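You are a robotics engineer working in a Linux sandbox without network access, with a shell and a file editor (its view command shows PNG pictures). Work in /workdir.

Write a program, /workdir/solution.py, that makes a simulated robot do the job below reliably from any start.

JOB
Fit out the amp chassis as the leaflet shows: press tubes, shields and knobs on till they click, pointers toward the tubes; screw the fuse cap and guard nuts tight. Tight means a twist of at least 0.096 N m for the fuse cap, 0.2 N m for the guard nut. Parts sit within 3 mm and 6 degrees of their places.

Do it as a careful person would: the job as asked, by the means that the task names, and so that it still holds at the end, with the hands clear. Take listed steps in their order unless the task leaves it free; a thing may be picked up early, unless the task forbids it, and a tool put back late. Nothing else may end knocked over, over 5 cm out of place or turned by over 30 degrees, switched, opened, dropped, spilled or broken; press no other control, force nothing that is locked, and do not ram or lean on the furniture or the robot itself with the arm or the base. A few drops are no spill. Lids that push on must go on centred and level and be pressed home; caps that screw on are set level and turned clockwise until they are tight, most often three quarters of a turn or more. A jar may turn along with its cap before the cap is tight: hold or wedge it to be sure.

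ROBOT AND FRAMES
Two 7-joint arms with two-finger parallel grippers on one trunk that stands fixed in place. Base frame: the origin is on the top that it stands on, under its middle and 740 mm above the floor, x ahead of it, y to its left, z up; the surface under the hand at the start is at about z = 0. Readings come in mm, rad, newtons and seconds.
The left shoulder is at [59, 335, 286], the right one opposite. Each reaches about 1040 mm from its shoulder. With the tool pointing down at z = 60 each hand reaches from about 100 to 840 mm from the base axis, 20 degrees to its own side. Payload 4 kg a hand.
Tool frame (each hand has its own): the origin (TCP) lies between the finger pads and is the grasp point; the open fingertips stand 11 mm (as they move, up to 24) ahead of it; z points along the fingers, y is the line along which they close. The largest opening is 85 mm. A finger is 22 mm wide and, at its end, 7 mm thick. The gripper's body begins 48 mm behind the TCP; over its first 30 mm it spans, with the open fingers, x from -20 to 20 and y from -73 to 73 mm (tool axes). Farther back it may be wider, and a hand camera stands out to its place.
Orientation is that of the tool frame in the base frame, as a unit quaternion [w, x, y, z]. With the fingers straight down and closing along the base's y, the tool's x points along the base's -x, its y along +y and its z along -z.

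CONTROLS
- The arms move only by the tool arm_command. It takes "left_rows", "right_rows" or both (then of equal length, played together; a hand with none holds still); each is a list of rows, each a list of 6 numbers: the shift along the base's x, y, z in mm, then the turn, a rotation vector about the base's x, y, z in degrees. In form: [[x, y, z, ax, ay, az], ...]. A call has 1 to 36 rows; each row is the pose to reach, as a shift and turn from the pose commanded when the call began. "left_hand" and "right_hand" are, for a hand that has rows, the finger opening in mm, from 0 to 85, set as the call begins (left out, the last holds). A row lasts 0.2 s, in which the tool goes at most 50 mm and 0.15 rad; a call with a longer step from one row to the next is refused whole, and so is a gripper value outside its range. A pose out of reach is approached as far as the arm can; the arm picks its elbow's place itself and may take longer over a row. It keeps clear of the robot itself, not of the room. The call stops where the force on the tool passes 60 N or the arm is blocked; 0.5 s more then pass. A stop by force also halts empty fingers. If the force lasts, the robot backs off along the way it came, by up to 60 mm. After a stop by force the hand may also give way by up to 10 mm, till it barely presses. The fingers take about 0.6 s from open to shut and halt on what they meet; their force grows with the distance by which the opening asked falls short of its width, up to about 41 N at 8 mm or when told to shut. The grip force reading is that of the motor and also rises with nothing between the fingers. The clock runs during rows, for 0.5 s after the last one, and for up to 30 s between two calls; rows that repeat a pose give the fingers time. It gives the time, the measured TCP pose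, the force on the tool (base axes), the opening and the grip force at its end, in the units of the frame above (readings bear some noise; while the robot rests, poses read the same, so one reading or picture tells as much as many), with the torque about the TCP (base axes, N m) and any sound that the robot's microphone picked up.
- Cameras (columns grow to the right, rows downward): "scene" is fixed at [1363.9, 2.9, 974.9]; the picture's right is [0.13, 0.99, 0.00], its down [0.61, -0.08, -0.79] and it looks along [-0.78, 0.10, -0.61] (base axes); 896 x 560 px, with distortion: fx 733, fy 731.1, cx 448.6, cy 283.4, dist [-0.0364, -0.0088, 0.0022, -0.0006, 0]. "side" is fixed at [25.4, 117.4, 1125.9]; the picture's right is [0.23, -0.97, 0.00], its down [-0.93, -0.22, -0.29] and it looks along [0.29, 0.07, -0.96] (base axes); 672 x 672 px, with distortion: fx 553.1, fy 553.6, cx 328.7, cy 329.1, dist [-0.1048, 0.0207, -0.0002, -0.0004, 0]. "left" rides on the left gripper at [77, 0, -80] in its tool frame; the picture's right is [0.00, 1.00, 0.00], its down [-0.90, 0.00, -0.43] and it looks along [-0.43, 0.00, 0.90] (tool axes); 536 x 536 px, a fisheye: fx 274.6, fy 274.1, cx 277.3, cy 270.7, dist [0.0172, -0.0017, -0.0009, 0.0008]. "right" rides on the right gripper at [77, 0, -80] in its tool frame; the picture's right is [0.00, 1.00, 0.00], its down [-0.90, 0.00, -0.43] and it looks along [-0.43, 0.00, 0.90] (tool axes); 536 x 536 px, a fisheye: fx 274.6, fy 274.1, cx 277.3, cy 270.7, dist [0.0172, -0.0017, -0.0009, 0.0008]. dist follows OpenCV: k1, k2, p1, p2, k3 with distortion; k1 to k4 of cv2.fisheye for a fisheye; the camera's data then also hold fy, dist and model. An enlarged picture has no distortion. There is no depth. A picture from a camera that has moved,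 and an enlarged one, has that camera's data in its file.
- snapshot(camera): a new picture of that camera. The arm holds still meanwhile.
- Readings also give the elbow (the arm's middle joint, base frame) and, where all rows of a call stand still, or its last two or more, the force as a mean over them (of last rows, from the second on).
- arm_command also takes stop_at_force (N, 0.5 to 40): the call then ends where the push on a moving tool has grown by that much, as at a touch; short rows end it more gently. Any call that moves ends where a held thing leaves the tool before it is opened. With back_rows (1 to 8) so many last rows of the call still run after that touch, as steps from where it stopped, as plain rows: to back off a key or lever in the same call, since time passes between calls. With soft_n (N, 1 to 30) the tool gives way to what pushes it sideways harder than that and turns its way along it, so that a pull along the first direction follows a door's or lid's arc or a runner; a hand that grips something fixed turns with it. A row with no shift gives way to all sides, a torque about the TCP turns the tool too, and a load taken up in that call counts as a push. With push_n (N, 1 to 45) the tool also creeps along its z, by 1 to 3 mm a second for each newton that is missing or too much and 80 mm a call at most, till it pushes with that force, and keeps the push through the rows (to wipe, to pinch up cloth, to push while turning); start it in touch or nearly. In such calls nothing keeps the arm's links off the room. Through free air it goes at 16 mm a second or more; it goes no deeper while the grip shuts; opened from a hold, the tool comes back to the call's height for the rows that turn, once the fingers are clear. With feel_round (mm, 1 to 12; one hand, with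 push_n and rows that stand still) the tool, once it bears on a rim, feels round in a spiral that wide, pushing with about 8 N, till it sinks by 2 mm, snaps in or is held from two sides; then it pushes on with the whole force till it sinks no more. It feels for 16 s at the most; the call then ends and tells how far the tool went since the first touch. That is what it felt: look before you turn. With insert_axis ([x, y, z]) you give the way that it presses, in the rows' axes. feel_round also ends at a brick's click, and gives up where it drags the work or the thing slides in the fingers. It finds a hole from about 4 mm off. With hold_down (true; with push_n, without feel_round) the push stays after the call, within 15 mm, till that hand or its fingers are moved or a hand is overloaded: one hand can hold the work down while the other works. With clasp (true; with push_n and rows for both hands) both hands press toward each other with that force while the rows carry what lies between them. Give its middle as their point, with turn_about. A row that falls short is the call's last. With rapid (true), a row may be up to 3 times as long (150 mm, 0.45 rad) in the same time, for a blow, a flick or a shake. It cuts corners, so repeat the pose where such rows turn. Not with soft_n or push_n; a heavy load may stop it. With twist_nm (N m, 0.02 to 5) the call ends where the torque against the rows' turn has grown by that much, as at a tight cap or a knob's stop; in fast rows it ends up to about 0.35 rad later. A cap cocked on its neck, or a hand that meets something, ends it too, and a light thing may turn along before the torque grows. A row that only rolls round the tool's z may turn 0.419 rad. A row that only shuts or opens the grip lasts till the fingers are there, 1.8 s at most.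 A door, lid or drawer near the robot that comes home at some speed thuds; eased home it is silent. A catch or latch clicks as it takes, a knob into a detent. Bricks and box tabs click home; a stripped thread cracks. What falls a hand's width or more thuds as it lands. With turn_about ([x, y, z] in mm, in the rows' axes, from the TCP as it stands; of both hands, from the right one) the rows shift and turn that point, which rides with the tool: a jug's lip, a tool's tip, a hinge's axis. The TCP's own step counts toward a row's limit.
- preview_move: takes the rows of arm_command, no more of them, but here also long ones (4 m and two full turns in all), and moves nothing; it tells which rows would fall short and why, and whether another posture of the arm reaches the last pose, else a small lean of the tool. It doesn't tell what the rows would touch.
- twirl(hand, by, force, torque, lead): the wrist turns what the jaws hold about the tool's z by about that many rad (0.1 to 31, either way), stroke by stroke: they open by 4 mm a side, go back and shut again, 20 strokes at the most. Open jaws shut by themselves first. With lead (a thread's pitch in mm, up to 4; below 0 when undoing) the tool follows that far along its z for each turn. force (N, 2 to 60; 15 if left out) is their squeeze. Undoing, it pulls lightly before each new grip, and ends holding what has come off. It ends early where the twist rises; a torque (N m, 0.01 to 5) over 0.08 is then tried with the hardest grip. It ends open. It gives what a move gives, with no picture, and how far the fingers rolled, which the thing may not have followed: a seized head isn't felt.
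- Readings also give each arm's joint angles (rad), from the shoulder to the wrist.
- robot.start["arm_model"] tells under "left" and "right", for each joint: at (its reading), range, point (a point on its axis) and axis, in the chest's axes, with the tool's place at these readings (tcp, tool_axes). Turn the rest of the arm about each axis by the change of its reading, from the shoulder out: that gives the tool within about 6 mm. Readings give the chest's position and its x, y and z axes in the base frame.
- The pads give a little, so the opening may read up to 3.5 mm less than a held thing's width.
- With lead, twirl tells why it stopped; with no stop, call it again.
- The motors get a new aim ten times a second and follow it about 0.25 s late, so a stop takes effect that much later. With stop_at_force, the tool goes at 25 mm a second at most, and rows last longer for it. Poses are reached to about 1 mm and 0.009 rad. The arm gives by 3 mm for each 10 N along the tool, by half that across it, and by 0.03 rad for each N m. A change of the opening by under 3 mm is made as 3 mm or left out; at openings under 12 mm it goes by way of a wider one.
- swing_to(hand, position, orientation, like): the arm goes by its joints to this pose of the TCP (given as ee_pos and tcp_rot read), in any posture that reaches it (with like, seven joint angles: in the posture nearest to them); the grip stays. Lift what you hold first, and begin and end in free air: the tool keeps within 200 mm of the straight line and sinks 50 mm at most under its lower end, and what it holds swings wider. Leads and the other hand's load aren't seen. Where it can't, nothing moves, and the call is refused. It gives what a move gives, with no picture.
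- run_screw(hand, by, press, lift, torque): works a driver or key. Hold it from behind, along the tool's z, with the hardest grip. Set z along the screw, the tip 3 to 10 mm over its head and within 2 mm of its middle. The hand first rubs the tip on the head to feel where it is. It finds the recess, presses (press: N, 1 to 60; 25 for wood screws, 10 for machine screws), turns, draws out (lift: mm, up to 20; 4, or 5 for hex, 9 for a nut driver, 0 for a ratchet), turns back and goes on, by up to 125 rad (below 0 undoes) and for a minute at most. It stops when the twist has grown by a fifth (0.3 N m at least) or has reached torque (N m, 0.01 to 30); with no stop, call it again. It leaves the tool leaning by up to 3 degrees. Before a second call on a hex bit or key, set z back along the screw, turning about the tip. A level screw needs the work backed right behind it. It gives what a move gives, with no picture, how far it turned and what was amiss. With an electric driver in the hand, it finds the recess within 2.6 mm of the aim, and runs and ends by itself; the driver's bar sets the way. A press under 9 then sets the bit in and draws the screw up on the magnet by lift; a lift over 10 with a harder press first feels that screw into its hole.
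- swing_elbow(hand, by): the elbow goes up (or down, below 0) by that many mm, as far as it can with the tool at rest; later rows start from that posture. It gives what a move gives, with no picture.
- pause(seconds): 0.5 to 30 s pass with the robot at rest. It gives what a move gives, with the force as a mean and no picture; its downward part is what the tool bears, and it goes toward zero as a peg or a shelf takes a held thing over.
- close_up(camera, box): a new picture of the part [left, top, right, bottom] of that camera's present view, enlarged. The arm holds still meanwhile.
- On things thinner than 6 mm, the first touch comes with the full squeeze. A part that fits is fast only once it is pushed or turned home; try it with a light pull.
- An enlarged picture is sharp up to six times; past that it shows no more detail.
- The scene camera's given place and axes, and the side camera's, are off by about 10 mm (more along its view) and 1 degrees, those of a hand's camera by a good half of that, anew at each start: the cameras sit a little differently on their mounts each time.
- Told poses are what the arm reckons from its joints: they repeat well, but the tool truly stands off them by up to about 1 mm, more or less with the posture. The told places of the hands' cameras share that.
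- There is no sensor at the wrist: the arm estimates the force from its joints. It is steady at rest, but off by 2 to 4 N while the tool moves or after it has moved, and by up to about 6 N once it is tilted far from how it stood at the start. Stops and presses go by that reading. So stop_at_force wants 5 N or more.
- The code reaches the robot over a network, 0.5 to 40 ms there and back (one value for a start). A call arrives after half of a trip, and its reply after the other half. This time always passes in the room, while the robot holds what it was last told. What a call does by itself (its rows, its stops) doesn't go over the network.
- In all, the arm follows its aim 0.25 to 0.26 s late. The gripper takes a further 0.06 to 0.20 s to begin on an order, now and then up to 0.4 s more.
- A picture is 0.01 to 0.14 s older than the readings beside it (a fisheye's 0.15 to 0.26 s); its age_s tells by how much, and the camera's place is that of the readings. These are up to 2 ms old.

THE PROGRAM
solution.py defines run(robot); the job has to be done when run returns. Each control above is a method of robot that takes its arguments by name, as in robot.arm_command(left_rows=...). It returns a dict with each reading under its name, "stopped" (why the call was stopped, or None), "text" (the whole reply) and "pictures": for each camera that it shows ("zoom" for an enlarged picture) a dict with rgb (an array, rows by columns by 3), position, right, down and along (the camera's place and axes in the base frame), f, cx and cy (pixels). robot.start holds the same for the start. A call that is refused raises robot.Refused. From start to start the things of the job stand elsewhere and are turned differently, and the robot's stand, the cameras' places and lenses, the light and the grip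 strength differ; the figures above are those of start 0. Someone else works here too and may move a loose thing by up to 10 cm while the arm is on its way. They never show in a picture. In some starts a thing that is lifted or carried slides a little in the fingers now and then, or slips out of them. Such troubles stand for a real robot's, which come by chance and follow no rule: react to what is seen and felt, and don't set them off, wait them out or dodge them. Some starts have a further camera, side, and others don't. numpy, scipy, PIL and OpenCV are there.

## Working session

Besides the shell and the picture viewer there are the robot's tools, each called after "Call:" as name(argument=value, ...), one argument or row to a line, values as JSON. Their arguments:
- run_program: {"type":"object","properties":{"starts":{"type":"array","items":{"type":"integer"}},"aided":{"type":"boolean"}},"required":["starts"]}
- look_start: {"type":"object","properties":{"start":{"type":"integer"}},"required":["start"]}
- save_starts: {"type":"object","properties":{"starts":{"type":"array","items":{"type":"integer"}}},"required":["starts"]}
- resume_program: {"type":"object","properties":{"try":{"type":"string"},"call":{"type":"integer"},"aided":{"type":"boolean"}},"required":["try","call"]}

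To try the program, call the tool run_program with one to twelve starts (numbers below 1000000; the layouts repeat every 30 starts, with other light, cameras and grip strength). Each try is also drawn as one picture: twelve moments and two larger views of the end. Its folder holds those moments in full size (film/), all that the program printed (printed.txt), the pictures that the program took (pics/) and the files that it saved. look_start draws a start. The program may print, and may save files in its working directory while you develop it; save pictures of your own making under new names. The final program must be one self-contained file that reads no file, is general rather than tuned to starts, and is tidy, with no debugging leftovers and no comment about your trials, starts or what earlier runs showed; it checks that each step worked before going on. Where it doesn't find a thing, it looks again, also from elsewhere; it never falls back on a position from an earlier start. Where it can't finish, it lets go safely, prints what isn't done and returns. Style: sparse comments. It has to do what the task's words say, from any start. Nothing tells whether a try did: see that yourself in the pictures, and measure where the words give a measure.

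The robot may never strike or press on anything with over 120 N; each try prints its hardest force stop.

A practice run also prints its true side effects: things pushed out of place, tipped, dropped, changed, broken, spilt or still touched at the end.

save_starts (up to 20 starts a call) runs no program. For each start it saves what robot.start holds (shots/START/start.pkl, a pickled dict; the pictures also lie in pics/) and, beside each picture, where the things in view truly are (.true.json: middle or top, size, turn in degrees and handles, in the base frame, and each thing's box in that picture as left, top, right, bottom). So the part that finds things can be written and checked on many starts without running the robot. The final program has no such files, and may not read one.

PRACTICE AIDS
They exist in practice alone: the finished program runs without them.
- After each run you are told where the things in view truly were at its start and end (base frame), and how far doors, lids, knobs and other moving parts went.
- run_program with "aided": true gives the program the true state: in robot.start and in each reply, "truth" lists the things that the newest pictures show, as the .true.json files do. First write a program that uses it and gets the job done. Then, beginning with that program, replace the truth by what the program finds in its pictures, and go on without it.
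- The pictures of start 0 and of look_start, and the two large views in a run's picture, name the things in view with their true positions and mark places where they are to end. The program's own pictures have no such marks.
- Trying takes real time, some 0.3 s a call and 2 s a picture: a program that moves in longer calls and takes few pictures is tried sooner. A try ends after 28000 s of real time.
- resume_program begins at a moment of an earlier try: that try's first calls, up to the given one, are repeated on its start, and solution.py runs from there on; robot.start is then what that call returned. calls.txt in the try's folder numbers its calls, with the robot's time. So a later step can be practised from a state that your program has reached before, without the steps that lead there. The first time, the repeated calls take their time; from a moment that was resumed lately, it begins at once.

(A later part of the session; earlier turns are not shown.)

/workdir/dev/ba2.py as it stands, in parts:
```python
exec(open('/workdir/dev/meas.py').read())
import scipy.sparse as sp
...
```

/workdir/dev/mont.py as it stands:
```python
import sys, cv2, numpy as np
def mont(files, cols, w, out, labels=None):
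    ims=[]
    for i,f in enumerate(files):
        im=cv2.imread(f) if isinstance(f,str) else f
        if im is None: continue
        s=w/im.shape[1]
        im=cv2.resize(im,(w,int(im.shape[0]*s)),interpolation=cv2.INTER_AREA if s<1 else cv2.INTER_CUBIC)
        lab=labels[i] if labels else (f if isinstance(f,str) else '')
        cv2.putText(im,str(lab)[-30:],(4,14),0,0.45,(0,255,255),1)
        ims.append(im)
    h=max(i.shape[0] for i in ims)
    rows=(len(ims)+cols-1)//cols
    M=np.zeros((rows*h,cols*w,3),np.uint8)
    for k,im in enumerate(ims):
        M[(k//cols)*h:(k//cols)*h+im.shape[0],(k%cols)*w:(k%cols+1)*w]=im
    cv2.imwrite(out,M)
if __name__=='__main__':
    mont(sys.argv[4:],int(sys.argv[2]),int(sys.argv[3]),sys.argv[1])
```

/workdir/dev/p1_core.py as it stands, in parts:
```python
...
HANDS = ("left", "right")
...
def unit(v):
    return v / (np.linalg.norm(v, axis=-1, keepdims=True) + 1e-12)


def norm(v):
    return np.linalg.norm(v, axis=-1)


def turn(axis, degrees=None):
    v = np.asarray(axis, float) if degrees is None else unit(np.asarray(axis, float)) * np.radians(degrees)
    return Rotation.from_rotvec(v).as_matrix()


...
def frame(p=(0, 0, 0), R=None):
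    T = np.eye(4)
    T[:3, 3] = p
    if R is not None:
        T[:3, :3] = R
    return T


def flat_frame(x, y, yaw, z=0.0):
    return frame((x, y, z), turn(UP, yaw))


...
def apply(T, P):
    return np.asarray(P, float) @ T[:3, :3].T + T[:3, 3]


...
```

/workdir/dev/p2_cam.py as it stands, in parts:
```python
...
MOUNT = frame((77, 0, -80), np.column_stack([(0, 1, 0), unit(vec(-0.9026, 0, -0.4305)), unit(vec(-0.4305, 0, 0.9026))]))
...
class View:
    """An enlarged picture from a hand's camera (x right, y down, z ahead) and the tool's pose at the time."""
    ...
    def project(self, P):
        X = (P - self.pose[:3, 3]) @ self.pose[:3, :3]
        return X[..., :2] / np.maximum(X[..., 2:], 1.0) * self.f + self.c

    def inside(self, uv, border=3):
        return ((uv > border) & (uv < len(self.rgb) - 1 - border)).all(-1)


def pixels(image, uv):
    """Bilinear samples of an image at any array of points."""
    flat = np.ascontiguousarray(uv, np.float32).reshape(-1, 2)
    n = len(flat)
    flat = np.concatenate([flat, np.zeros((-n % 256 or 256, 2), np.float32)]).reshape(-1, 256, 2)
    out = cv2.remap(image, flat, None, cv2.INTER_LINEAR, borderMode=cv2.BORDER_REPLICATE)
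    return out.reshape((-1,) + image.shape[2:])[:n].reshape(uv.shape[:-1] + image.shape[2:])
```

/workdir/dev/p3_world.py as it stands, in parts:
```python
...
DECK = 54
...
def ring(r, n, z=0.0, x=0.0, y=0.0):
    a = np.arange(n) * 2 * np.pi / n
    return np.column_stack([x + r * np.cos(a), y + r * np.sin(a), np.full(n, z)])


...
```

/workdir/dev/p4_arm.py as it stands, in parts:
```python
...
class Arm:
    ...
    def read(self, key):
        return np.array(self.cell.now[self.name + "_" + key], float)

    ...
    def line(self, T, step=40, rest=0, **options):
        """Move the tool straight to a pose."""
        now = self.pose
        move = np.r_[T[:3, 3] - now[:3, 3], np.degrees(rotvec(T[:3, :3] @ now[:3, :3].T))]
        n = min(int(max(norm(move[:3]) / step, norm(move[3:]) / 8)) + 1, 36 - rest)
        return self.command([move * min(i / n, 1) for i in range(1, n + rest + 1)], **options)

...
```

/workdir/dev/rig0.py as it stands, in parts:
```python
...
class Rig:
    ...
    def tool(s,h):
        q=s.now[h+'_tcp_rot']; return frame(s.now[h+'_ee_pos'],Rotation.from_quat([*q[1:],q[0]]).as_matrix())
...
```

Call:
run_program(
  starts=[111,112,113,114,115,116,117,118,119,131],
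  aided=true,
)

```text
start 111: the program ran to its end; ended at 390 s after 260 calls; force stops 0; side effects: none; picture: runs/013_start111/film.png
truly, at the start (base frame, mm): amp chassis middle [325.0, -30.0, 66.0], turned -90.0 degrees; tube guard middle [365.0, -432.0, 66.0], turned 0.0 degrees; fuse middle [395.0, -305.0, 24.0], turned -90.0 degrees; rectifier tube middle [496.0, 315.0, 18.0], turned -153.0 degrees; power tube middle [392.0, 380.0, 57.0], turned -90.0 degrees; power tube middle [486.0, 230.0, 16.0], turned 91.0 degrees; guard nut middle [506.0, -346.0, 15.0], turned 15.0 degrees; guard nut middle [335.0, -267.0, 10.0], turned -135.0 degrees; preamp tube middle [480.0, 385.0, 10.0], turned 158.0 degrees; preamp tube middle [288.0, 192.0, 10.0], turned -93.0 degrees; preamp tube middle [357.0, 428.0, 10.0], turned 83.0 degrees; tube shield middle [198.0, 366.0, 21.0], turned 178.0 degrees; tube shield middle [255.0, 315.0, 39.0], turned -90.0 degrees; tube shield middle [183.0, 237.0, 16.0], turned -40.0 degrees; fuse cap middle [437.0, -252.0, 12.0], turned 3.0 degrees; pointer knob middle [246.0, -339.0, 19.0], turned 109.0 degrees
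truly, at the end (base frame, mm): amp chassis middle [325.0, -30.0, 66.0], turned -90.0 degrees; tube guard middle [365.0, -432.0, 66.0], turned 0.0 degrees; fuse middle [395.0, -305.0, 24.0], turned -90.0 degrees; rectifier tube middle [496.0, 315.0, 18.0], turned -153.0 degrees; power tube middle [392.0, 380.0, 57.0], turned -90.0 degrees; power tube middle [486.0, 230.0, 16.0], turned 91.0 degrees; guard nut middle [506.0, -346.0, 15.0], turned 15.0 degrees; guard nut middle [335.0, -267.0, 10.0], turned -135.0 degrees; preamp tube middle [480.0, 385.0, 10.0], turned 158.0 degrees; preamp tube middle [288.0, 192.0, 10.0], turned -93.0 degrees; preamp tube middle [357.0, 428.0, 10.0], turned 83.0 degrees; tube shield middle [198.0, 366.0, 21.0], turned 178.0 degrees; tube shield middle [255.0, 315.0, 39.0], turned -90.0 degrees; tube shield middle [183.0, 237.0, 16.0], turned -40.0 degrees; fuse cap middle [437.0, -252.0, 12.0], turned 3.0 degrees; pointer knob middle [246.0, -339.0, 19.0], turned 109.0 degrees

start 112: the program ran to its end; ended at 404 s after 261 calls; force stops 0; side effects: none; picture: runs/013_start112/film.png
truly, at the start (base frame, mm): amp chassis middle [333.0, -192.0, 66.0], turned -90.0 degrees; tube guard middle [365.0, -582.0, 66.0], turned 0.0 degrees; fuse middle [395.0, -455.0, 24.0], turned -90.0 degrees; rectifier tube middle [398.0, 154.0, 62.0], turned -90.0 degrees; power tube middle [398.0, 219.0, 57.0], turned -90.0 degrees; power tube middle [518.0, 95.0, 16.0], turned 154.0 degrees; guard nut middle [436.0, -457.0, 15.0], turned -67.0 degrees; guard nut middle [509.0, -510.0, 15.0], turned -141.0 degrees; preamp tube middle [359.0, 267.0, 10.0], turned -100.0 degrees; preamp tube middle [535.0, 219.0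, 10.0], turned 11.0 degrees; preamp tube middle [352.0, 33.0, 10.0], turned -100.0 degrees; tube shield middle [62.0, 190.0, 16.0], turned 6.0 degrees; tube shield middle [245.0, 144.0, 24.0], turned -42.0 degrees; tube shield middle [259.0, 73.0, 24.0], turned 18.0 degrees; fuse cap middle [539.0, -439.0, 12.0], turned 94.0 degrees; pointer knob middle [169.0, -425.0, 11.0], turned 32.0 degrees
truly, at the end (base frame, mm): amp chassis middle [333.0, -192.0, 66.0], turned -90.0 degrees; tube guard middle [365.0, -582.0, 66.0], turned 0.0 degrees; fuse middle [395.0, -455.0, 24.0], turned -90.0 degrees; rectifier tube middle [398.0, 154.0, 62.0], turned -90.0 degrees; power tube middle [398.0, 219.0, 57.0], turned -90.0 degrees; power tube middle [518.0, 95.0, 16.0], turned 154.0 degrees; guard nut middle [436.0, -457.0, 15.0], turned -67.0 degrees; guard nut middle [509.0, -510.0, 15.0], turned -141.0 degrees; preamp tube middle [359.0, 267.0, 10.0], turned -100.0 degrees; preamp tube middle [535.0, 219.0, 10.0], turned 11.0 degrees; preamp tube middle [352.0, 33.0, 10.0], turned -100.0 degrees; tube shield middle [62.0, 190.0, 16.0], turned 6.0 degrees; tube shield middle [245.0, 144.0, 24.0], turned -42.0 degrees; tube shield middle [259.0, 73.0, 24.0], turned 18.0 degrees; fuse cap middle [539.0, -439.0, 12.0], turned 94.0 degrees; pointer knob middle [169.0, -425.0, 11.0], turned 32.0 degrees

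start 113: the program ran to its end; ended at 400 s after 258 calls; force stops 0; side effects: none; picture: runs/013_start113/film.png
truly, at the start (base frame, mm): amp chassis middle [336.0, 16.0, 66.0], turned -94.0 degrees; tube guard middle [279.0, -391.0, 63.0], turned 176.0 degrees; fuse middle [395.0, -255.0, 24.0], turned -90.0 degrees; rectifier tube middle [392.0, 365.0, 62.0], turned -90.0 degrees; power tube middle [392.0, 430.0, 57.0], turned -90.0 degrees; power tube middle [463.0, 292.0, 35.0], turned -99.0 degrees; guard nut middle [517.0, -322.0, 10.0], turned 89.0 degrees; guard nut middle [403.0, -318.0, 15.0], turned -2.0 degrees; preamp tube middle [522.0, 396.0, 10.0], turned 145.0 degrees; preamp tube middle [331.0, 476.0, 10.0], turned -93.0 degrees; preamp tube middle [325.0, 300.0, 47.0], turned -90.0 degrees; tube shield middle [143.0, 459.0, 16.0], turned -114.0 degrees; tube shield middle [162.0, 368.0, 16.0], turned 101.0 degrees; tube shield middle [235.0, 303.0, 24.0], turned 68.0 degrees; fuse cap middle [536.0, -248.0, 12.0], turned -90.0 degrees; pointer knob middle [230.0, -233.0, 19.0], turned 0.0 degrees
truly, at the end (base frame, mm): amp chassis middle [336.0, 16.0, 66.0], turned -94.0 degrees; tube guard middle [279.0, -391.0, 63.0], turned 176.0 degrees; fuse middle [395.0, -255.0, 24.0], turned -90.0 degrees; rectifier tube middle [392.0, 365.0, 62.0], turned -90.0 degrees; power tube middle [392.0, 430.0, 57.0], turned -90.0 degrees; power tube middle [463.0, 292.0, 35.0], turned -99.0 degrees; guard nut middle [517.0, -322.0, 10.0], turned 89.0 degrees; guard nut middle [403.0, -318.0, 15.0], turned -2.0 degrees; preamp tube middle [522.0, 396.0, 10.0], turned 145.0 degrees; preamp tube middle [331.0, 476.0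, 10.0], turned -93.0 degrees; preamp tube middle [325.0, 300.0, 47.0], turned -90.0 degrees; tube shield middle [143.0, 459.0, 16.0], turned -114.0 degrees; tube shield middle [162.0, 368.0, 16.0], turned 101.0 degrees; tube shield middle [235.0, 303.0, 24.0], turned 68.0 degrees; fuse cap middle [536.0, -248.0, 12.0], turned -90.0 degrees; pointer knob middle [230.0, -233.0, 19.0], turned 0.0 degrees

start 114: the program ran to its end; ended at 440 s after 260 calls; force stops 0; side effects: none; picture: runs/013_start114/film.png
truly, at the start (base frame, mm): amp chassis middle [253.0, 154.0, 66.0], turned -90.0 degrees; tube guard middle [315.0, -232.0, 66.0], turned 0.0 degrees; fuse middle [345.0, -105.0, 24.0], turned -90.0 degrees; rectifier tube middle [407.0, 529.0, 17.0], turned 1.0 degrees; power tube middle [342.0, 580.0, 57.0], turned -90.0 degrees; power tube middle [342.0, 450.0, 57.0], turned -90.0 degrees; guard nut middle [446.0, -137.0, 15.0], turned -10.0 degrees; guard nut middle [469.0, -182.0, 10.0], turned -93.0 degrees; preamp tube middle [409.0, 402.0, 10.0], turned 2.0 degrees; preamp tube middle [273.0, 628.0, 10.0], turned 94.0 degrees; preamp tube middle [275.0, 450.0, 47.0], turned -90.0 degrees; tube shield middle [66.0, 584.0, 16.0], turned 109.0 degrees; tube shield middle [33.0, 490.0, 16.0], turned 162.0 degrees; tube shield middle [77.0, 412.0, 16.0], turned 23.0 degrees; fuse cap middle [397.0, -100.0, 20.0], turned -76.0 degrees; pointer knob middle [156.0, -89.0, 13.0], turned 65.0 degrees
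truly, at the end (base frame, mm): amp chassis middle [253.0, 154.0, 66.0], turned -90.0 degrees; tube guard middle [315.0, -232.0, 66.0], turned 0.0 degrees; fuse middle [345.0, -105.0, 24.0], turned -90.0 degrees; rectifier tube middle [407.0, 529.0, 17.0], turned 1.0 degrees; power tube middle [342.0, 580.0, 57.0], turned -90.0 degrees; power tube middle [342.0, 450.0, 57.0], turned -90.0 degrees; guard nut middle [446.0, -137.0, 15.0], turned -10.0 degrees; guard nut middle [469.0, -182.0, 10.0], turned -93.0 degrees; preamp tube middle [409.0, 402.0, 10.0], turned 2.0 degrees; preamp tube middle [273.0, 628.0, 10.0], turned 94.0 degrees; preamp tube middle [275.0, 450.0, 47.0], turned -90.0 degrees; tube shield middle [66.0, 584.0, 16.0], turned 109.0 degrees; tube shield middle [33.0, 490.0, 16.0], turned 162.0 degrees; tube shield middle [77.0, 412.0, 16.0], turned 23.0 degrees; fuse cap middle [397.0, -100.0, 20.0], turned -76.0 degrees; pointer knob middle [156.0, -89.0, 13.0], turned 65.0 degrees

start 115: the program ran to its end; ended at 407 s after 251 calls; force stops 0; side effects: none; picture: runs/013_start115/film.png
truly, at the start (base frame, mm): amp chassis middle [325.0, 70.0, 66.0], turned -90.0 degrees; tube guard middle [369.0, -343.0, 66.0], turned -1.0 degrees; fuse middle [401.0, -217.0, 24.0], turned -91.0 degrees; rectifier tube middle [510.0, 403.0, 17.0], turned 171.0 degrees; power tube middle [433.0, 503.0, 24.0], turned -170.0 degrees; power tube middle [413.0, 297.0, 51.0], turned 77.0 degrees; guard nut middle [467.0, -165.0, 7.0], turned -61.0 degrees; guard nut middle [514.0, -179.0, 8.0], turned 26.0 degrees; preamp tube middle [325.0, 480.0, 47.0], turned -90.0 degrees; preamp tube middle [325.0, 415.0, 47.0], turned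 -90.0 degrees; preamp tube middle [325.0, 350.0, 47.0], turned -90.0 degrees; tube shield middle [278.0, 512.0, 24.0], turned 4.0 degrees; tube shield middle [207.0, 416.0, 21.0], turned -119.0 degrees; tube shield middle [227.0, 337.0, 24.0], turned 76.0 degrees; fuse cap middle [452.0, -263.0, 20.0], turned 77.0 degrees; pointer knob middle [194.0, -244.0, 11.0], turned 132.0 degrees
truly, at the end (base frame, mm): amp chassis middle [325.0, 70.0, 66.0], turned -90.0 degrees; tube guard middle [369.0, -343.0, 66.0], turned -1.0 degrees; fuse middle [401.0, -217.0, 24.0], turned -91.0 degrees; rectifier tube middle [510.0, 403.0, 17.0], turned 171.0 degrees; power tube middle [433.0, 503.0, 24.0], turned -170.0 degrees; power tube middle [413.0, 297.0, 51.0], turned 77.0 degrees; guard nut middle [467.0, -165.0, 7.0], turned -61.0 degrees; guard nut middle [514.0, -179.0, 8.0], turned 26.0 degrees; preamp tube middle [325.0, 480.0, 47.0], turned -90.0 degrees; preamp tube middle [325.0, 415.0, 47.0], turned -90.0 degrees; preamp tube middle [325.0, 350.0, 47.0], turned -90.0 degrees; tube shield middle [278.0, 512.0, 24.0], turned 4.0 degrees; tube shield middle [207.0, 416.0, 21.0], turned -119.0 degrees; tube shield middle [227.0, 337.0, 24.0], turned 76.0 degrees; fuse cap middle [452.0, -263.0, 20.0], turned 77.0 degrees; pointer knob middle [194.0, -244.0, 11.0], turned 132.0 degrees

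start 116: the program ran to its end; ended at 371 s after 247 calls; force stops 0; side effects: none; picture: runs/013_start116/film.png
truly, at the start (base frame, mm): amp chassis middle [325.0, 20.0, 66.0], turned -90.0 degrees; tube guard middle [365.0, -382.0, 66.0], turned 0.0 degrees; fuse middle [395.0, -255.0, 24.0], turned -90.0 degrees; rectifier tube middle [476.0, 384.0, 20.0], turned 101.0 degrees; power tube middle [434.0, 444.0, 24.0], turned 159.0 degrees; power tube middle [481.0, 333.0, 16.0], turned 69.0 degrees; guard nut middle [524.0, -306.0, 7.0], turned -44.0 degrees; guard nut middle [460.0, -312.0, 15.0], turned -90.0 degrees; preamp tube middle [325.0, 430.0, 47.0], turned -90.0 degrees; preamp tube middle [447.0, 250.0, 10.0], turned -60.0 degrees; preamp tube middle [374.0, 477.0, 10.0], turned 92.0 degrees; tube shield middle [185.0, 440.0, 16.0], turned -156.0 degrees; tube shield middle [196.0, 380.0, 16.0], turned 165.0 degrees; tube shield middle [255.0, 300.0, 39.0], turned -90.0 degrees; fuse cap middle [441.0, -234.0, 20.0], turned -128.0 degrees; pointer knob middle [277.0, -258.0, 19.0], turned -73.0 degrees
truly, at the end (base frame, mm): amp chassis middle [325.0, 20.0, 66.0], turned -90.0 degrees; tube guard middle [365.0, -382.0, 66.0], turned 0.0 degrees; fuse middle [395.0, -255.0, 24.0], turned -90.0 degrees; rectifier tube middle [476.0, 384.0, 20.0], turned 101.0 degrees; power tube middle [434.0, 444.0, 24.0], turned 159.0 degrees; power tube middle [481.0, 333.0, 16.0], turned 69.0 degrees; guard nut middle [524.0, -306.0, 7.0], turned -44.0 degrees; guard nut middle [460.0, -312.0, 15.0], turned -90.0 degrees; preamp tube middle [325.0, 430.0, 47.0], turned -90.0 degrees; preamp tube middle [447.0, 250.0,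 10.0], turned -60.0 degrees; preamp tube middle [374.0, 477.0, 10.0], turned 92.0 degrees; tube shield middle [185.0, 440.0, 16.0], turned -156.0 degrees; tube shield middle [196.0, 380.0, 16.0], turned 165.0 degrees; tube shield middle [255.0, 300.0, 39.0], turned -90.0 degrees; fuse cap middle [441.0, -234.0, 20.0], turned -128.0 degrees; pointer knob middle [277.0, -258.0, 19.0], turned -73.0 degrees

start 117: the program ran to its end; ended at 386 s after 248 calls; force stops 0; side effects: none; picture: runs/013_start117/film.png
truly, at the start (base frame, mm): amp chassis middle [332.0, -93.0, 66.0], turned 88.0 degrees; tube guard middle [375.0, -495.0, 66.0], turned 1.0 degrees; fuse middle [403.0, -368.0, 24.0], turned -89.0 degrees; rectifier tube middle [472.0, 231.0, 20.0], turned 94.0 degrees; power tube middle [437.0, 381.0, 26.0], turned -129.0 degrees; power tube middle [482.0, 294.0, 16.0], turned -15.0 degrees; guard nut middle [468.0, -367.0, 15.0], turned -89.0 degrees; guard nut middle [395.0, -441.0, 15.0], turned -98.0 degrees; preamp tube middle [396.0, 383.0, 10.0], turned 88.0 degrees; preamp tube middle [433.0, 144.0, 10.0], turned -51.0 degrees; preamp tube middle [347.0, 135.0, 10.0], turned -64.0 degrees; tube shield middle [159.0, 307.0, 16.0], turned 39.0 degrees; tube shield middle [192.0, 250.0, 20.0], turned -124.0 degrees; tube shield middle [272.0, 182.0, 24.0], turned 169.0 degrees; fuse cap middle [545.0, -424.0, 12.0], turned -95.0 degrees; pointer knob middle [172.0, -327.0, 11.0], turned -138.0 degrees
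truly, at the end (base frame, mm): amp chassis middle [332.0, -93.0, 66.0], turned 88.0 degrees; tube guard middle [375.0, -495.0, 66.0], turned 1.0 degrees; fuse middle [403.0, -368.0, 24.0], turned -89.0 degrees; rectifier tube middle [472.0, 231.0, 20.0], turned 94.0 degrees; power tube middle [437.0, 381.0, 26.0], turned -129.0 degrees; power tube middle [482.0, 294.0, 16.0], turned -15.0 degrees; guard nut middle [468.0, -367.0, 15.0], turned -89.0 degrees; guard nut middle [395.0, -441.0, 15.0], turned -98.0 degrees; preamp tube middle [396.0, 383.0, 10.0], turned 88.0 degrees; preamp tube middle [433.0, 144.0, 10.0], turned -51.0 degrees; preamp tube middle [347.0, 135.0, 10.0], turned -64.0 degrees; tube shield middle [159.0, 307.0, 16.0], turned 39.0 degrees; tube shield middle [192.0, 250.0, 20.0], turned -124.0 degrees; tube shield middle [272.0, 182.0, 24.0], turned 169.0 degrees; fuse cap middle [545.0, -424.0, 12.0], turned -95.0 degrees; pointer knob middle [172.0, -327.0, 11.0], turned -138.0 degrees

start 118: the program ran to its end; ended at 388 s after 242 calls; force stops 0; side effects: none; picture: runs/013_start118/film.png
truly, at the start (base frame, mm): amp chassis middle [332.0, -67.0, 66.0], turned -89.0 degrees; tube guard middle [365.0, -482.0, 66.0], turned 0.0 degrees; fuse middle [395.0, -355.0, 24.0], turned -90.0 degrees; rectifier tube middle [392.0, 265.0, 62.0], turned -90.0 degrees; power tube middle [405.0, 422.0, 27.0], turned -175.0 degrees; power tube middle [487.0, 190.0, 16.0], turned -47.0 degrees; guard nut middle [486.0, -326.0, 15.0], turned -33.0 degrees; guard nut middle [524.0, -422.0, 7.0], turned -176.0 degrees; preamp tube middle [325.0, 330.0, 47.0], turned -90.0 degrees; preamp tube middle [325.0, 265.0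, 47.0], turned -90.0 degrees; preamp tube middle [466.0, 217.0, 10.0], turned -49.0 degrees; tube shield middle [175.0, 325.0, 16.0], turned 18.0 degrees; tube shield middle [255.0, 265.0, 39.0], turned -90.0 degrees; tube shield middle [279.0, 215.0, 24.0], turned -10.0 degrees; fuse cap middle [478.0, -396.0, 20.0], turned -77.0 degrees; pointer knob middle [307.0, -328.0, 19.0], turned -50.0 degrees
truly, at the end (base frame, mm): amp chassis middle [332.0, -67.0, 66.0], turned -89.0 degrees; tube guard middle [365.0, -482.0, 66.0], turned 0.0 degrees; fuse middle [395.0, -355.0, 24.0], turned -90.0 degrees; rectifier tube middle [392.0, 265.0, 62.0], turned -90.0 degrees; power tube middle [405.0, 422.0, 27.0], turned -175.0 degrees; power tube middle [487.0, 190.0, 16.0], turned -47.0 degrees; guard nut middle [486.0, -326.0, 15.0], turned -33.0 degrees; guard nut middle [524.0, -422.0, 7.0], turned -176.0 degrees; preamp tube middle [325.0, 330.0, 47.0], turned -90.0 degrees; preamp tube middle [325.0, 265.0, 47.0], turned -90.0 degrees; preamp tube middle [466.0, 217.0, 10.0], turned -49.0 degrees; tube shield middle [175.0, 325.0, 16.0], turned 18.0 degrees; tube shield middle [255.0, 265.0, 39.0], turned -90.0 degrees; tube shield middle [279.0, 215.0, 24.0], turned -10.0 degrees; fuse cap middle [478.0, -396.0, 20.0], turned -77.0 degrees; pointer knob middle [307.0, -328.0, 19.0], turned -50.0 degrees

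start 119: the program ran to its end; ended at 420 s after 262 calls; force stops 0; side effects: none; picture: runs/013_start119/film.png
truly, at the start (base frame, mm): amp chassis middle [325.0, -80.0, 66.0], turned -90.0 degrees; tube guard middle [365.0, -482.0, 66.0], turned 0.0 degrees; fuse middle [395.0, -355.0, 24.0], turned -90.0 degrees; rectifier tube middle [528.0, 202.0, 18.0], turned 172.0 degrees; power tube middle [446.0, 379.0, 22.0], turned -16.0 degrees; power tube middle [392.0, 200.0, 57.0], turned -90.0 degrees; guard nut middle [473.0, -424.0, 15.0], turned -177.0 degrees; guard nut middle [318.0, -317.0, 10.0], turned 132.0 degrees; preamp tube middle [328.0, 375.0, 10.0], turned 88.0 degrees; preamp tube middle [473.0, 288.0, 10.0], turned 169.0 degrees; preamp tube middle [322.0, 148.0, 10.0], turned -85.0 degrees; tube shield middle [144.0, 294.0, 16.0], turned 98.0 degrees; tube shield middle [270.0, 250.0, 24.0], turned -3.0 degrees; tube shield middle [144.0, 217.0, 16.0], turned -137.0 degrees; fuse cap middle [524.0, -431.0, 12.0], turned -19.0 degrees; pointer knob middle [180.0, -435.0, 11.0], turned 150.0 degrees
truly, at the end (base frame, mm): amp chassis middle [325.0, -80.0, 66.0], turned -90.0 degrees; tube guard middle [365.0, -482.0, 66.0], turned 0.0 degrees; fuse middle [395.0, -355.0, 24.0], turned -90.0 degrees; rectifier tube middle [528.0, 202.0, 18.0], turned 172.0 degrees; power tube middle [446.0, 379.0, 22.0], turned -16.0 degrees; power tube middle [392.0, 200.0, 57.0], turned -90.0 degrees; guard nut middle [473.0, -424.0, 15.0], turned -177.0 degrees; guard nut middle [318.0, -317.0, 10.0], turned 132.0 degrees; preamp tube middle [328.0, 375.0, 10.0], turned 88.0 degrees; preamp tube middle [473.0, 288.0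, 10.0], turned 169.0 degrees; preamp tube middle [322.0, 148.0, 10.0], turned -85.0 degrees; tube shield middle [144.0, 294.0, 16.0], turned 98.0 degrees; tube shield middle [270.0, 250.0, 24.0], turned -3.0 degrees; tube shield middle [144.0, 217.0, 16.0], turned -137.0 degrees; fuse cap middle [524.0, -431.0, 12.0], turned -19.0 degrees; pointer knob middle [180.0, -435.0, 11.0], turned 150.0 degrees

start 131: the program ran to its end; ended at 389 s after 251 calls; force stops 0; side effects: none; picture: runs/013_start131/film.png
truly, at the start (base frame, mm): amp chassis middle [340.0, -88.0, 66.0], turned -89.0 degrees; tube guard middle [367.0, -481.0, 66.0], turned -4.0 degrees; fuse middle [405.0, -357.0, 24.0], turned -94.0 degrees; rectifier tube middle [498.0, 350.0, 17.0], turned 24.0 degrees; power tube middle [392.0, 330.0, 57.0], turned -90.0 degrees; power tube middle [326.0, 327.0, 57.0], turned 138.0 degrees; guard nut middle [495.0, -360.0, 15.0], turned 5.0 degrees; guard nut middle [512.0, -417.0, 15.0], turned 70.0 degrees; preamp tube middle [315.0, 377.0, 10.0], turned -94.0 degrees; preamp tube middle [376.0, 383.0, 10.0], turned 90.0 degrees; preamp tube middle [277.0, 159.0, 16.0], turned -165.0 degrees; tube shield middle [239.0, 322.0, 24.0], turned 80.0 degrees; tube shield middle [255.0, 265.0, 39.0], turned -90.0 degrees; tube shield middle [199.0, 190.0, 21.0], turned 106.0 degrees; fuse cap middle [412.0, -423.0, 20.0], turned 147.0 degrees; pointer knob middle [214.0, -331.0, 11.0], turned -112.0 degrees
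truly, at the end (base frame, mm): amp chassis middle [340.0, -88.0, 66.0], turned -89.0 degrees; tube guard middle [367.0, -481.0, 66.0], turned -4.0 degrees; fuse middle [405.0, -357.0, 24.0], turned -94.0 degrees; rectifier tube middle [498.0, 350.0, 17.0], turned 24.0 degrees; power tube middle [392.0, 330.0, 57.0], turned -90.0 degrees; power tube middle [326.0, 327.0, 57.0], turned 138.0 degrees; guard nut middle [495.0, -360.0, 15.0], turned 5.0 degrees; guard nut middle [512.0, -417.0, 15.0], turned 70.0 degrees; preamp tube middle [315.0, 377.0, 10.0], turned -94.0 degrees; preamp tube middle [376.0, 383.0, 10.0], turned 90.0 degrees; preamp tube middle [277.0, 159.0, 16.0], turned -165.0 degrees; tube shield middle [239.0, 322.0, 24.0], turned 80.0 degrees; tube shield middle [255.0, 265.0, 39.0], turned -90.0 degrees; tube shield middle [199.0, 190.0, 21.0], turned 106.0 degrees; fuse cap middle [412.0, -423.0, 20.0], turned 147.0 degrees; pointer knob middle [214.0, -331.0, 11.0], turned -112.0 degrees
```

```bash
cd /workdir; grep -H . runs/013_*/log.txt | grep -v 'left [0-9]\|right [0-9]' | cut -c10-330;  rm -rf runs/013_*/pics/*zoom* runs/013_*/film
```

```text
start111/log.txt:end 390.0 77
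start112/log.txt:OFF right [ 0.56  0.08  0.91  1.76  1.55 -0.15 -1.49] [-0.08  0.   -0.04  1.84  0.26  0.98 -1.36] [0.442, -0.016, 0.487, 1.85, 0.265, 0.979, -1.354] None
start112/log.txt:end 403.8 77
start113/log.txt:end 400.3 77
start114/log.txt:end 439.6 77
start115/log.txt:OFF right [-0.06  0.01  0.09  1.73 -0.02  1.55  2.22] [-1.06  0.01  0.    1.92 -0.17  1.55  2.26] [-0.525, -0.01, 0.546, 1.932, -0.164, 1.552, 2.258] None
start115/log.txt:end 406.7 77
start116/log.txt:end 371.3 77
start117/log.txt:end 385.6 77
start118/log.txt:end 388.4 77
start119/log.txt:end 420.1 77
start131/log.txt:end 388.8 77
```

```bash
cd /workdir; cat > dev/d.py <<'EOF'
import os; os.environ.setdefault('OPENBLAS_NUM_THREADS','1')
for _p in ('p1_core','p2_cam','p3_world'): exec(open(f'/workdir/dev/{_p}.py').read())
import pickle,sys,glob,time
sys.path.insert(0,'/workdir/dev')
from mont import mont
np.set_printoptions(precision=2,suppress=True,linewidth=170)
RUNS=sorted([d for d in glob.glob('/workdir/runs/01[123]_*') if not d.endswith(('start94','start101'))],key=lambda d:int(d.split('start')[1])%30)
def mkview(d,i,s,mount=MOUNT,load=True):
    v=View.__new__(View); v.tool=s['tool']; v.pose=v.tool@mount; v.f=s['f']; v.c=s['c']; v.s=s; v.i=i; v.path=f'{d}/im/{i}.png'
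    v.rgb=cv2.imread(v.path)[...,::-1].copy() if load else np.zeros((536,1,3),'u1')
    return v
def views(d,cal=True,load=True):
    S=pickle.load(open(d+'/shots.pkl','rb')); C=pickle.load(open(d+'/cal.pkl','rb')) if cal else None
    V=[mkview(d,i,s,C[s['hand']]['mount'] if cal else MOUNT,load) for i,s in enumerate(S)]
    if cal:
        for v in V: v.pose=C[v.s['hand']].get('world',np.eye(4))@v.pose
    return V
def nudge(T,x): return frame(T[:3,3]+x[:3],turn(np.asarray(x[3:6])/300)@T[:3,:3])
def ortho(v,T,xr,yr,s,grid=0,gamma=1.0,lab=2):
    a=np.arange(xr[0],xr[1],1/s); b=np.arange(yr[0],yr[1],1/s)
    P=T[:3,3]+a[None,:,None]*T[:3,0]+b[:,None,None]*T[:3,1]
    uv=v.project(P); im=pixels(v.rgb,uv)*v.inside(uv,0)[...,None]
    im=(255*(im/255.)**gamma).astype(np.uint8)[...,::-1].copy()
    return gridded(im,xr,yr,s,grid,lab)
def gridded(im,xr,yr,s,grid,lab=2):
    if grid:
        ov=im.copy(); h,w=im.shape[:2]
        for g in range(int(np.ceil(xr[0]/grid))*grid,int(xr[1]),grid):
            x=int(round((g-xr[0])*s)); cv2.line(ov,(x,0),(x,h),(255,255,0) if g%(5*grid)==0 else (0,255,0),1)
            if g%(lab*grid)==0: cv2.putText(im,str(g),(x+1,h-3),0,.38,(255,255,255),1)
        for g in range(int(np.ceil(yr[0]/grid))*grid,int(yr[1]),grid):
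            y=int(round((g-yr[0])*s)); cv2.line(ov,(0,y),(w,y),(255,255,0) if g%(5*grid)==0 else (0,255,0),1)
            if g%(lab*grid)==0: cv2.putText(im,str(g),(1,y-2),0,.38,(255,255,255),1)
        im=cv2.addWeighted(im,.8,ov,.2,0)
    return im
EOF
cat > dev/cal.py <<'EOF'
exec(open('/workdir/dev/d.py').read())
F=[];G=[]
def add(g,*f): F.append(f); G.append(g)
for g,y in enumerate((114,62,10)):
    add(g,59,y,2.2,19.65,1); add(g,59,y,12,4.4,-1)
    for k in range(8): a=np.radians(22.5+45*k); add(g,59+8.74*np.cos(a),y+8.74*np.sin(a),14,1.22,-1)
for g,y in enumerate((165,105,45),3): add(g,-15,y,1,17.6,1); add(g,-15,y,18,11.7,-1)
for g,y in enumerate((50,-15,-80),6):
    add(g,-77,y,16,2.3,1); add(g,-57.5,y,0,1.6,1)
    for k in(-4,-3,-2,-1,1,2,3,4,5,-5): a=np.radians(27*k); add(g,-77+19.5*np.cos(a),y+19.5*np.sin(a),0,1.0,1)
add(9,-71,-160,21,6.4,1); add(9,-71,-160,21,4.4,-1); add(9,-71,-193,1.5,6.9,1)
X=np.array([f[:4] for f in F],float); X[:,2]+=DECK; sg=np.array([f[4] for f in F]); G=np.array(G)
if os.path.exists('/workdir/dev/chassisX.npy'): X=np.load('/workdir/dev/chassisX.npy')
RG=ring(1,16)
def pts(CH,X=X): return apply(CH,X[:,None,:3]+X[:,None,3:]*RG)
def normals(v,CH):
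    P=pts(CH); uv=v.project(P); t=np.roll(uv,-1,1)-np.roll(uv,1,1); n=unit(np.stack([t[...,1],-t[...,0]],-1)); n*=np.sign(np.sum(n*(uv-uv.mean(1,keepdims=True)),-1))[...,None]; return uv,n
def prep(v):
    v.g=cv2.GaussianBlur(np.sqrt(v.rgb[...,1:].astype('f4').mean(2))*16,(0,0),.7)
def observe(v,CH,w):
    uv,n=normals(v,CH); s=np.arange(-w,w+.1,.25); pr=pixels(v.g,uv[...,None,:]+n[...,None,:]*s[:,None]); g=-(pr[...,4:]-pr[...,:-4])*sg[:,None,None]
    k=g.argmax(-1); ok=(g.max(-1)>7)&(k>0)&(k<g.shape[-1]-1)&v.inside(uv,6); ok&=(ok.mean(1)>.55)[:,None]
    return ok,uv+n*s[2:-2][k][...,None],n
def calib(V,CH0):
    mount=MOUNT; CH=CH0
    for v in V: prep(v)
    def setp(x):
        m=nudge(MOUNT,x[:6]); C=nudge(CH0,x[6:])
        for v in V: v.pose=v.tool@m
        return m,C
    x=np.zeros(12); prior=np.r_[[.02]*3,[.05]*3,.3,.3,.5,1,1,.1]
    for R in (30,7):
        obs=[]
        for v in V:
            uv,n=normals(v,CH); b=cv2.GaussianBlur(v.g,(0,0),1); gr=np.dstack([cv2.Sobel(b,-1,1,0),cv2.Sobel(b,-1,0,1)])/8; gr/=norm(gr)[...,None]+4
            sh=np.stack(np.meshgrid(*[np.arange(-R,R+1.)]*2),-1).reshape(-1,2)
            for g in range(6):
                c=uv[G==g].mean((0,1))
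                if not v.inside(c,30): continue
                sc=-(np.sum(pixels(gr,uv[G==g][:,::2]+sh[:,None,None])*n[G==g][:,::2],-1)*sg[G==g][:,None]).mean((1,2))
                if sc.max()>.25: obs.append((v,g,c+sh[sc.argmax()]))
        def res(x):
            m,C=setp(x); P=pts(C); return np.concatenate([v.project(P[G==g]).mean((0,1))-c for v,g,c in obs]+[x*prior*3])
        for fs in(8,2): x=least_squares(res,x,loss='cauchy',f_scale=fs).x
        mount,CH=setp(x)
    for w in (3,2.5,2):
        obs=[observe(v,CH,w) for v in V]
        def res(x):
            m,C=setp(x); P=pts(C); return np.concatenate([np.sum((v.project(P)-m)*n,-1)[ok] for v,(ok,m,n) in zip(V,obs)]+[x*prior*3])
        r=least_squares(res,x,loss='cauchy',f_scale=w/4,max_nfev=10); x=r.x; mount,CH=setp(x)
    return dict(mount=mount,chassis=CH,x=x,err=np.median(np.abs(r.fun)),n=len(r.fun))
if __name__=='__main__':
  for d in (sys.argv[1:] or RUNS):
    V=views(d,False); t=[t for t in V[0].s['truth'] if t['name']=='amp chassis'][0]; CH0=flat_frame(*t['centre'][:2],t['yaw']+90); out={}
    for h in HANDS:
        out[h]=c=calib([v for v in V if v.s['hand']==h and v.s['tag']=='chassis'],CH0)
        print(d[-8:],h[0],c['x'].round(1),round(c['err'],2),c['n'],flush=True)
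    pickle.dump(out,open(d+'/cal.pkl','wb'))
EOF
time python3 dev/cal.py | sed 's/  */ /g'
```

```text
_start90 l [-1.7 -2.1 1.9 1. -3.6 0.4 0.1 0.4 -0.1 -0. 0.6 -0.4] 0.48 7371
_start90 r [-3. -8.9 13.2 1.3 -1.7 -2.8 -1.8 1. -1.2 -0.1 0.6 0. ] 0.27 7678
_start91 l [-3.1 -0.2 1.2 2.4 3.3 0.4 -0.2 -0.4 0.8 -0.5 -0.1 -1.2] 0.46 7195
_start91 r [-0.7 -3.1 9.5 -0.7 -1.8 -0.1 -0.8 1.2 -0.7 0.2 0. 0. ] 0.25 6899
_start92 l [-0.3 -1.4 3.5 1.3 0.4 0.1 -2.1 0.3 0.6 0.3 0.2 -0.1] 0.25 7223
_start92 r [-4.9 3.3 1.7 -4. 1.9 -1.7 -1.2 -0.8 -0.3 0.1 0.7 -0.2] 0.25 7691
_start93 l [ 8.1 3.1 -12.9 -0. 3.5 -1.4 -1.4 -0.2 0.3 -0.5 0.2 -0.9] 0.25 7460
_start93 r [-1.2 0.2 8.1 0.3 1.6 0.2 -0.8 -1.1 -0.5 -0.3 0.1 -1. ] 0.25 7052
start124 l [-3.1 -2.3 16.1 -0.8 -1.4 1.6 -1. -1.1 0.1 -0.2 0.6 -0.8] 0.26 7413
start124 r [ 4. 3.5 -5.1 1.2 2.5 2.4 -0.6 0.3 -0.5 -0.1 0.6 0.2] 0.49 7847
_start95 l [ 0.9 -3.2 11.6 -0.6 -0.5 -0.3 -0. -0.3 0.7 0.2 0.4 -0.7] 0.25 7742
_start95 r [-5.5 3.5 2.6 2. 0.3 -1.5 -0.3 1. -0.9 -0.1 0.4 -0.8] 0.47 7374
_start96 l [-0.7 0.4 9. -2.6 -1.9 -2.7 -1.2 0.9 0.7 -0.2 0.1 -0.2] 0.25 7079
_start96 r [ 0.4 -2.9 3. -0.1 -1. -1.6 -0.5 -0. -1.5 -0.3 -0.8 0.9] 0.27 7137
_start97 l [ 6. 0.5 -4.2 0.7 -2.1 0.4 -0.5 -0.9 0.3 0.2 -0.3 -1.3] 0.25 7677
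_start97 r [ 0.8 1.2 -8.2 -3.3 -1.1 1.8 0.2 -0.1 -0.2 0.1 -0.2 -1.5] 0.26 6523
_start98 l [-3.2 0.5 -3.3 -3.2 0.8 -2.1 -1.5 -1.3 0.4 0. 0.3 -0.5] 0.25 7124
_start98 r [-3.5 -0.4 -0.3 0. 0.9 1.1 -0. -0.1 -0.8 -0.4 0.3 0.4] 0.25 7233
_start99 l [ 0.5 0.1 1.3 -1.8 1.3 -0. -1.5 1.6 1.4 0.4 -0. 0. ] 0.25 7199
_start99 r [ 5.6 -7.1 4.6 -2.7 -1.8 2.6 -1.8 -0.4 -0.6 -0. 0.1 -0.4] 0.45 7954
start100 l [ 6.1 5. -2.8 1.8 -0.4 2.8 -0.2 -0.8 1.7 -0.6 0.4 -0. ] 0.46 7226
start100 r [ 7.3 -4.2 -0.3 0.6 -2.2 -1.2 -0.5 0.8 0.1 0.4 -0. -0.4] 0.26 7596
start131 l [ 1. 1.2 0.7 1.4 -1.6 -1.4 -3.4 1.4 1.3 -0. 1.4 0.4] 0.32 7006
start131 r [ 7.4 -2.3 -13.3 0.7 -0. 0.4 -2.2 -0.6 -0.6 -0.1 0.3 -0.2] 0.48 8043
start102 l [-1.8 -0.9 -4.8 -0.4 1.1 -2.4 -1.8 0.6 0.6 0. 0.7 -0.6] 0.26 7314
start102 r [ 0.7 1.6 -7. 1.4 3.8 -1.4 -1.4 -1.3 -0.4 -0.1 0.1 -1.1] 0.25 7935
start103 l [ 8.1 0.4 -6.8 -0.7 3. 2. -0.8 0.5 0.7 -0.5 0.3 -1.1] 0.26 7155
start103 r [-3.2 -2.2 -0.4 3.3 -0.1 -1.4 -1.9 -0.9 -0.5 -0.3 0.4 -1.5] 0.27 7573
start104 l [-3. -4.4 0.5 0.2 1.5 -0.7 -2.3 1. 0.3 0. -0.3 -1.1] 0.26 7503
start104 r [-1. -0.3 -7.8 0.2 0.1 0.8 -1.4 -0.9 -0.9 -0.5 -0. -1.1] 0.26 7856
start105 l [-3.7 2.6 6.2 1.5 1.5 -0.2 -1.5 0.9 0.7 0.2 -0.1 1.9] 0.26 7251
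start105 r [-3.9 -3.1 -3. -1.5 0.9 -0.3 -1.1 0. -0.7 0.1 -0.1 2.1] 0.25 8102
start106 l [ 8.5 -8.7 -13.2 -0.4 -2. -1.3 -1.6 0.6 0.3 0.2 0.1 0.5] 0.25 7822
start106 r [ 1.6 -2.2 -0.4 0.5 -3. -3.2 -1.9 0.1 -0.6 0.5 0.7 -0.5] 0.25 7775
start107 l [-0.3 0. -1.8 1.8 -2.4 -0.8 -0.4 0.7 0.3 0.6 -0.1 -1. ] 0.26 7151
start107 r [ 1.1 -0.5 2.7 1. 1.7 -4.4 -1.1 1.2 -0.9 0.2 -0. -1.3] 0.25 7981
start108 l [ 2.3 2.7 -5.2 -1.4 -2.7 1.3 -1.2 0.8 0.8 -0.2 0.9 0.1] 0.25 7826
start108 r [ 1.9 0.3 3. 1.1 1.7 -3. -2.7 -0. -1.2 -0.6 1. 0. ] 0.26 8070
start109 l [-0.4 -7.3 -9.1 -2. 1.5 1.6 -2.5 0.5 0.8 0.3 0.5 -0. ] 0.25 7572
start109 r [ 1.6 -1.6 -0.6 1.1 2.6 2. -1.3 -1.4 0.2 0.2 0.7 -1. ] 0.25 7988
start110 l [-2.3 -0.3 6.6 2. -1.2 -0.6 -1.1 0.9 0.6 -0.3 0.9 -1.8] 0.25 7183
start110 r [ 6. -0.8 -5. -1.5 1.8 -3.2 -1.7 -0. -0.9 -0.4 0.7 -1.6] 0.25 8060
start111 l [-5.1 6.4 7.9 -3.2 1.1 0.9 -0.6 0.6 0.7 -0.4 0. -0.6] 0.46 7277
start111 r [ 4.4 -2.1 -0.5 2.7 0.1 1.6 -2.2 -1.6 -0.3 -0.6 -0.5 -2. ] 0.5 6686
start112 l [ 0.4 -0.4 0.8 -1.2 -1.2 2.7 0. 0.6 0.7 0. 0. 1.8] 0.49 7135
start112 r [-0.4 -0.9 2.4 -1.2 -0.7 1.1 -1.6 1.7 -1.1 0.1 0.9 1.9] 0.25 7875
start113 l [-1.1 7.4 1.6 -0.3 0.3 -0.8 -1.2 1.2 0.7 -0.5 -0.5 2.1] 0.25 7445
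start113 r [ 2.1 -5.3 7.2 -1. -0.3 1.5 -1.2 -0.3 -0.7 -0.1 -0.5 1.6] 0.27 7616
start114 l [ 4.2 1.2 -5.5 1. 1.7 -0.7 -0.8 1.3 1.5 -0.2 0.4 2.3] 0.25 7705
start114 r [-9.7 -2.7 3.5 2.3 1.3 1.9 -1.9 0.5 -0.5 -0.2 0.1 2. ] 0.25 7539
start115 l [ 8.8 1.5 -5.7 2.3 2.3 1.6 -0.5 -2.5 -0.6 -1.1 -0.1 -0.1] 0.28 7990
start115 r [-4.8 -5.4 2.6 1.5 -0.4 2.2 -0.4 -1. -0.8 -0.4 0.4 0. ] 0.25 7555
start116 l [ 2.9 4.2 -9.5 4.3 -2.4 -1.2 -1.9 -0.1 0.4 -0.7 0.5 -0.1] 0.25 7767
start116 r [ 2. -0.2 1.7 2.3 2.2 0.7 -1.3 -0.8 0.5 -0.1 0.4 0.5] 0.26 7794
start117 l [ 0.5 0.7 8.3 2.5 2.4 -0.1 1.2 0.5 0.3 0.2 -0.5 2.8] 0.25 7874
start117 r [-2.5 1.7 -1.2 -0.6 2.9 -0.9 1.5 -0.6 -0.9 0.3 -0.8 3. ] 0.25 7184
start118 l [ 1.8 4.6 9.1 -0. -1.9 -0.2 -2.6 0.9 0.8 -0.1 0.5 -0.9] 0.25 7432
start118 r [-11.1 5.4 9. -0.4 1.3 1.7 -2.2 -1.1 0. -0.5 0.4 -1.6] 0.25 7401
start119 l [-1.7 0.2 -0.4 0.6 0.8 2.2 -1.8 -0.6 0.4 0.2 1. -0.1] 0.25 7764
start119 r [ 0.5 -1.5 0.5 0.1 -0.6 -3. 0.3 0.1 -1.9 -0.4 0.2 0.2] 0.26 6874
real	1m22.758s
user	1m14.567s
sys	0m1.748s
```

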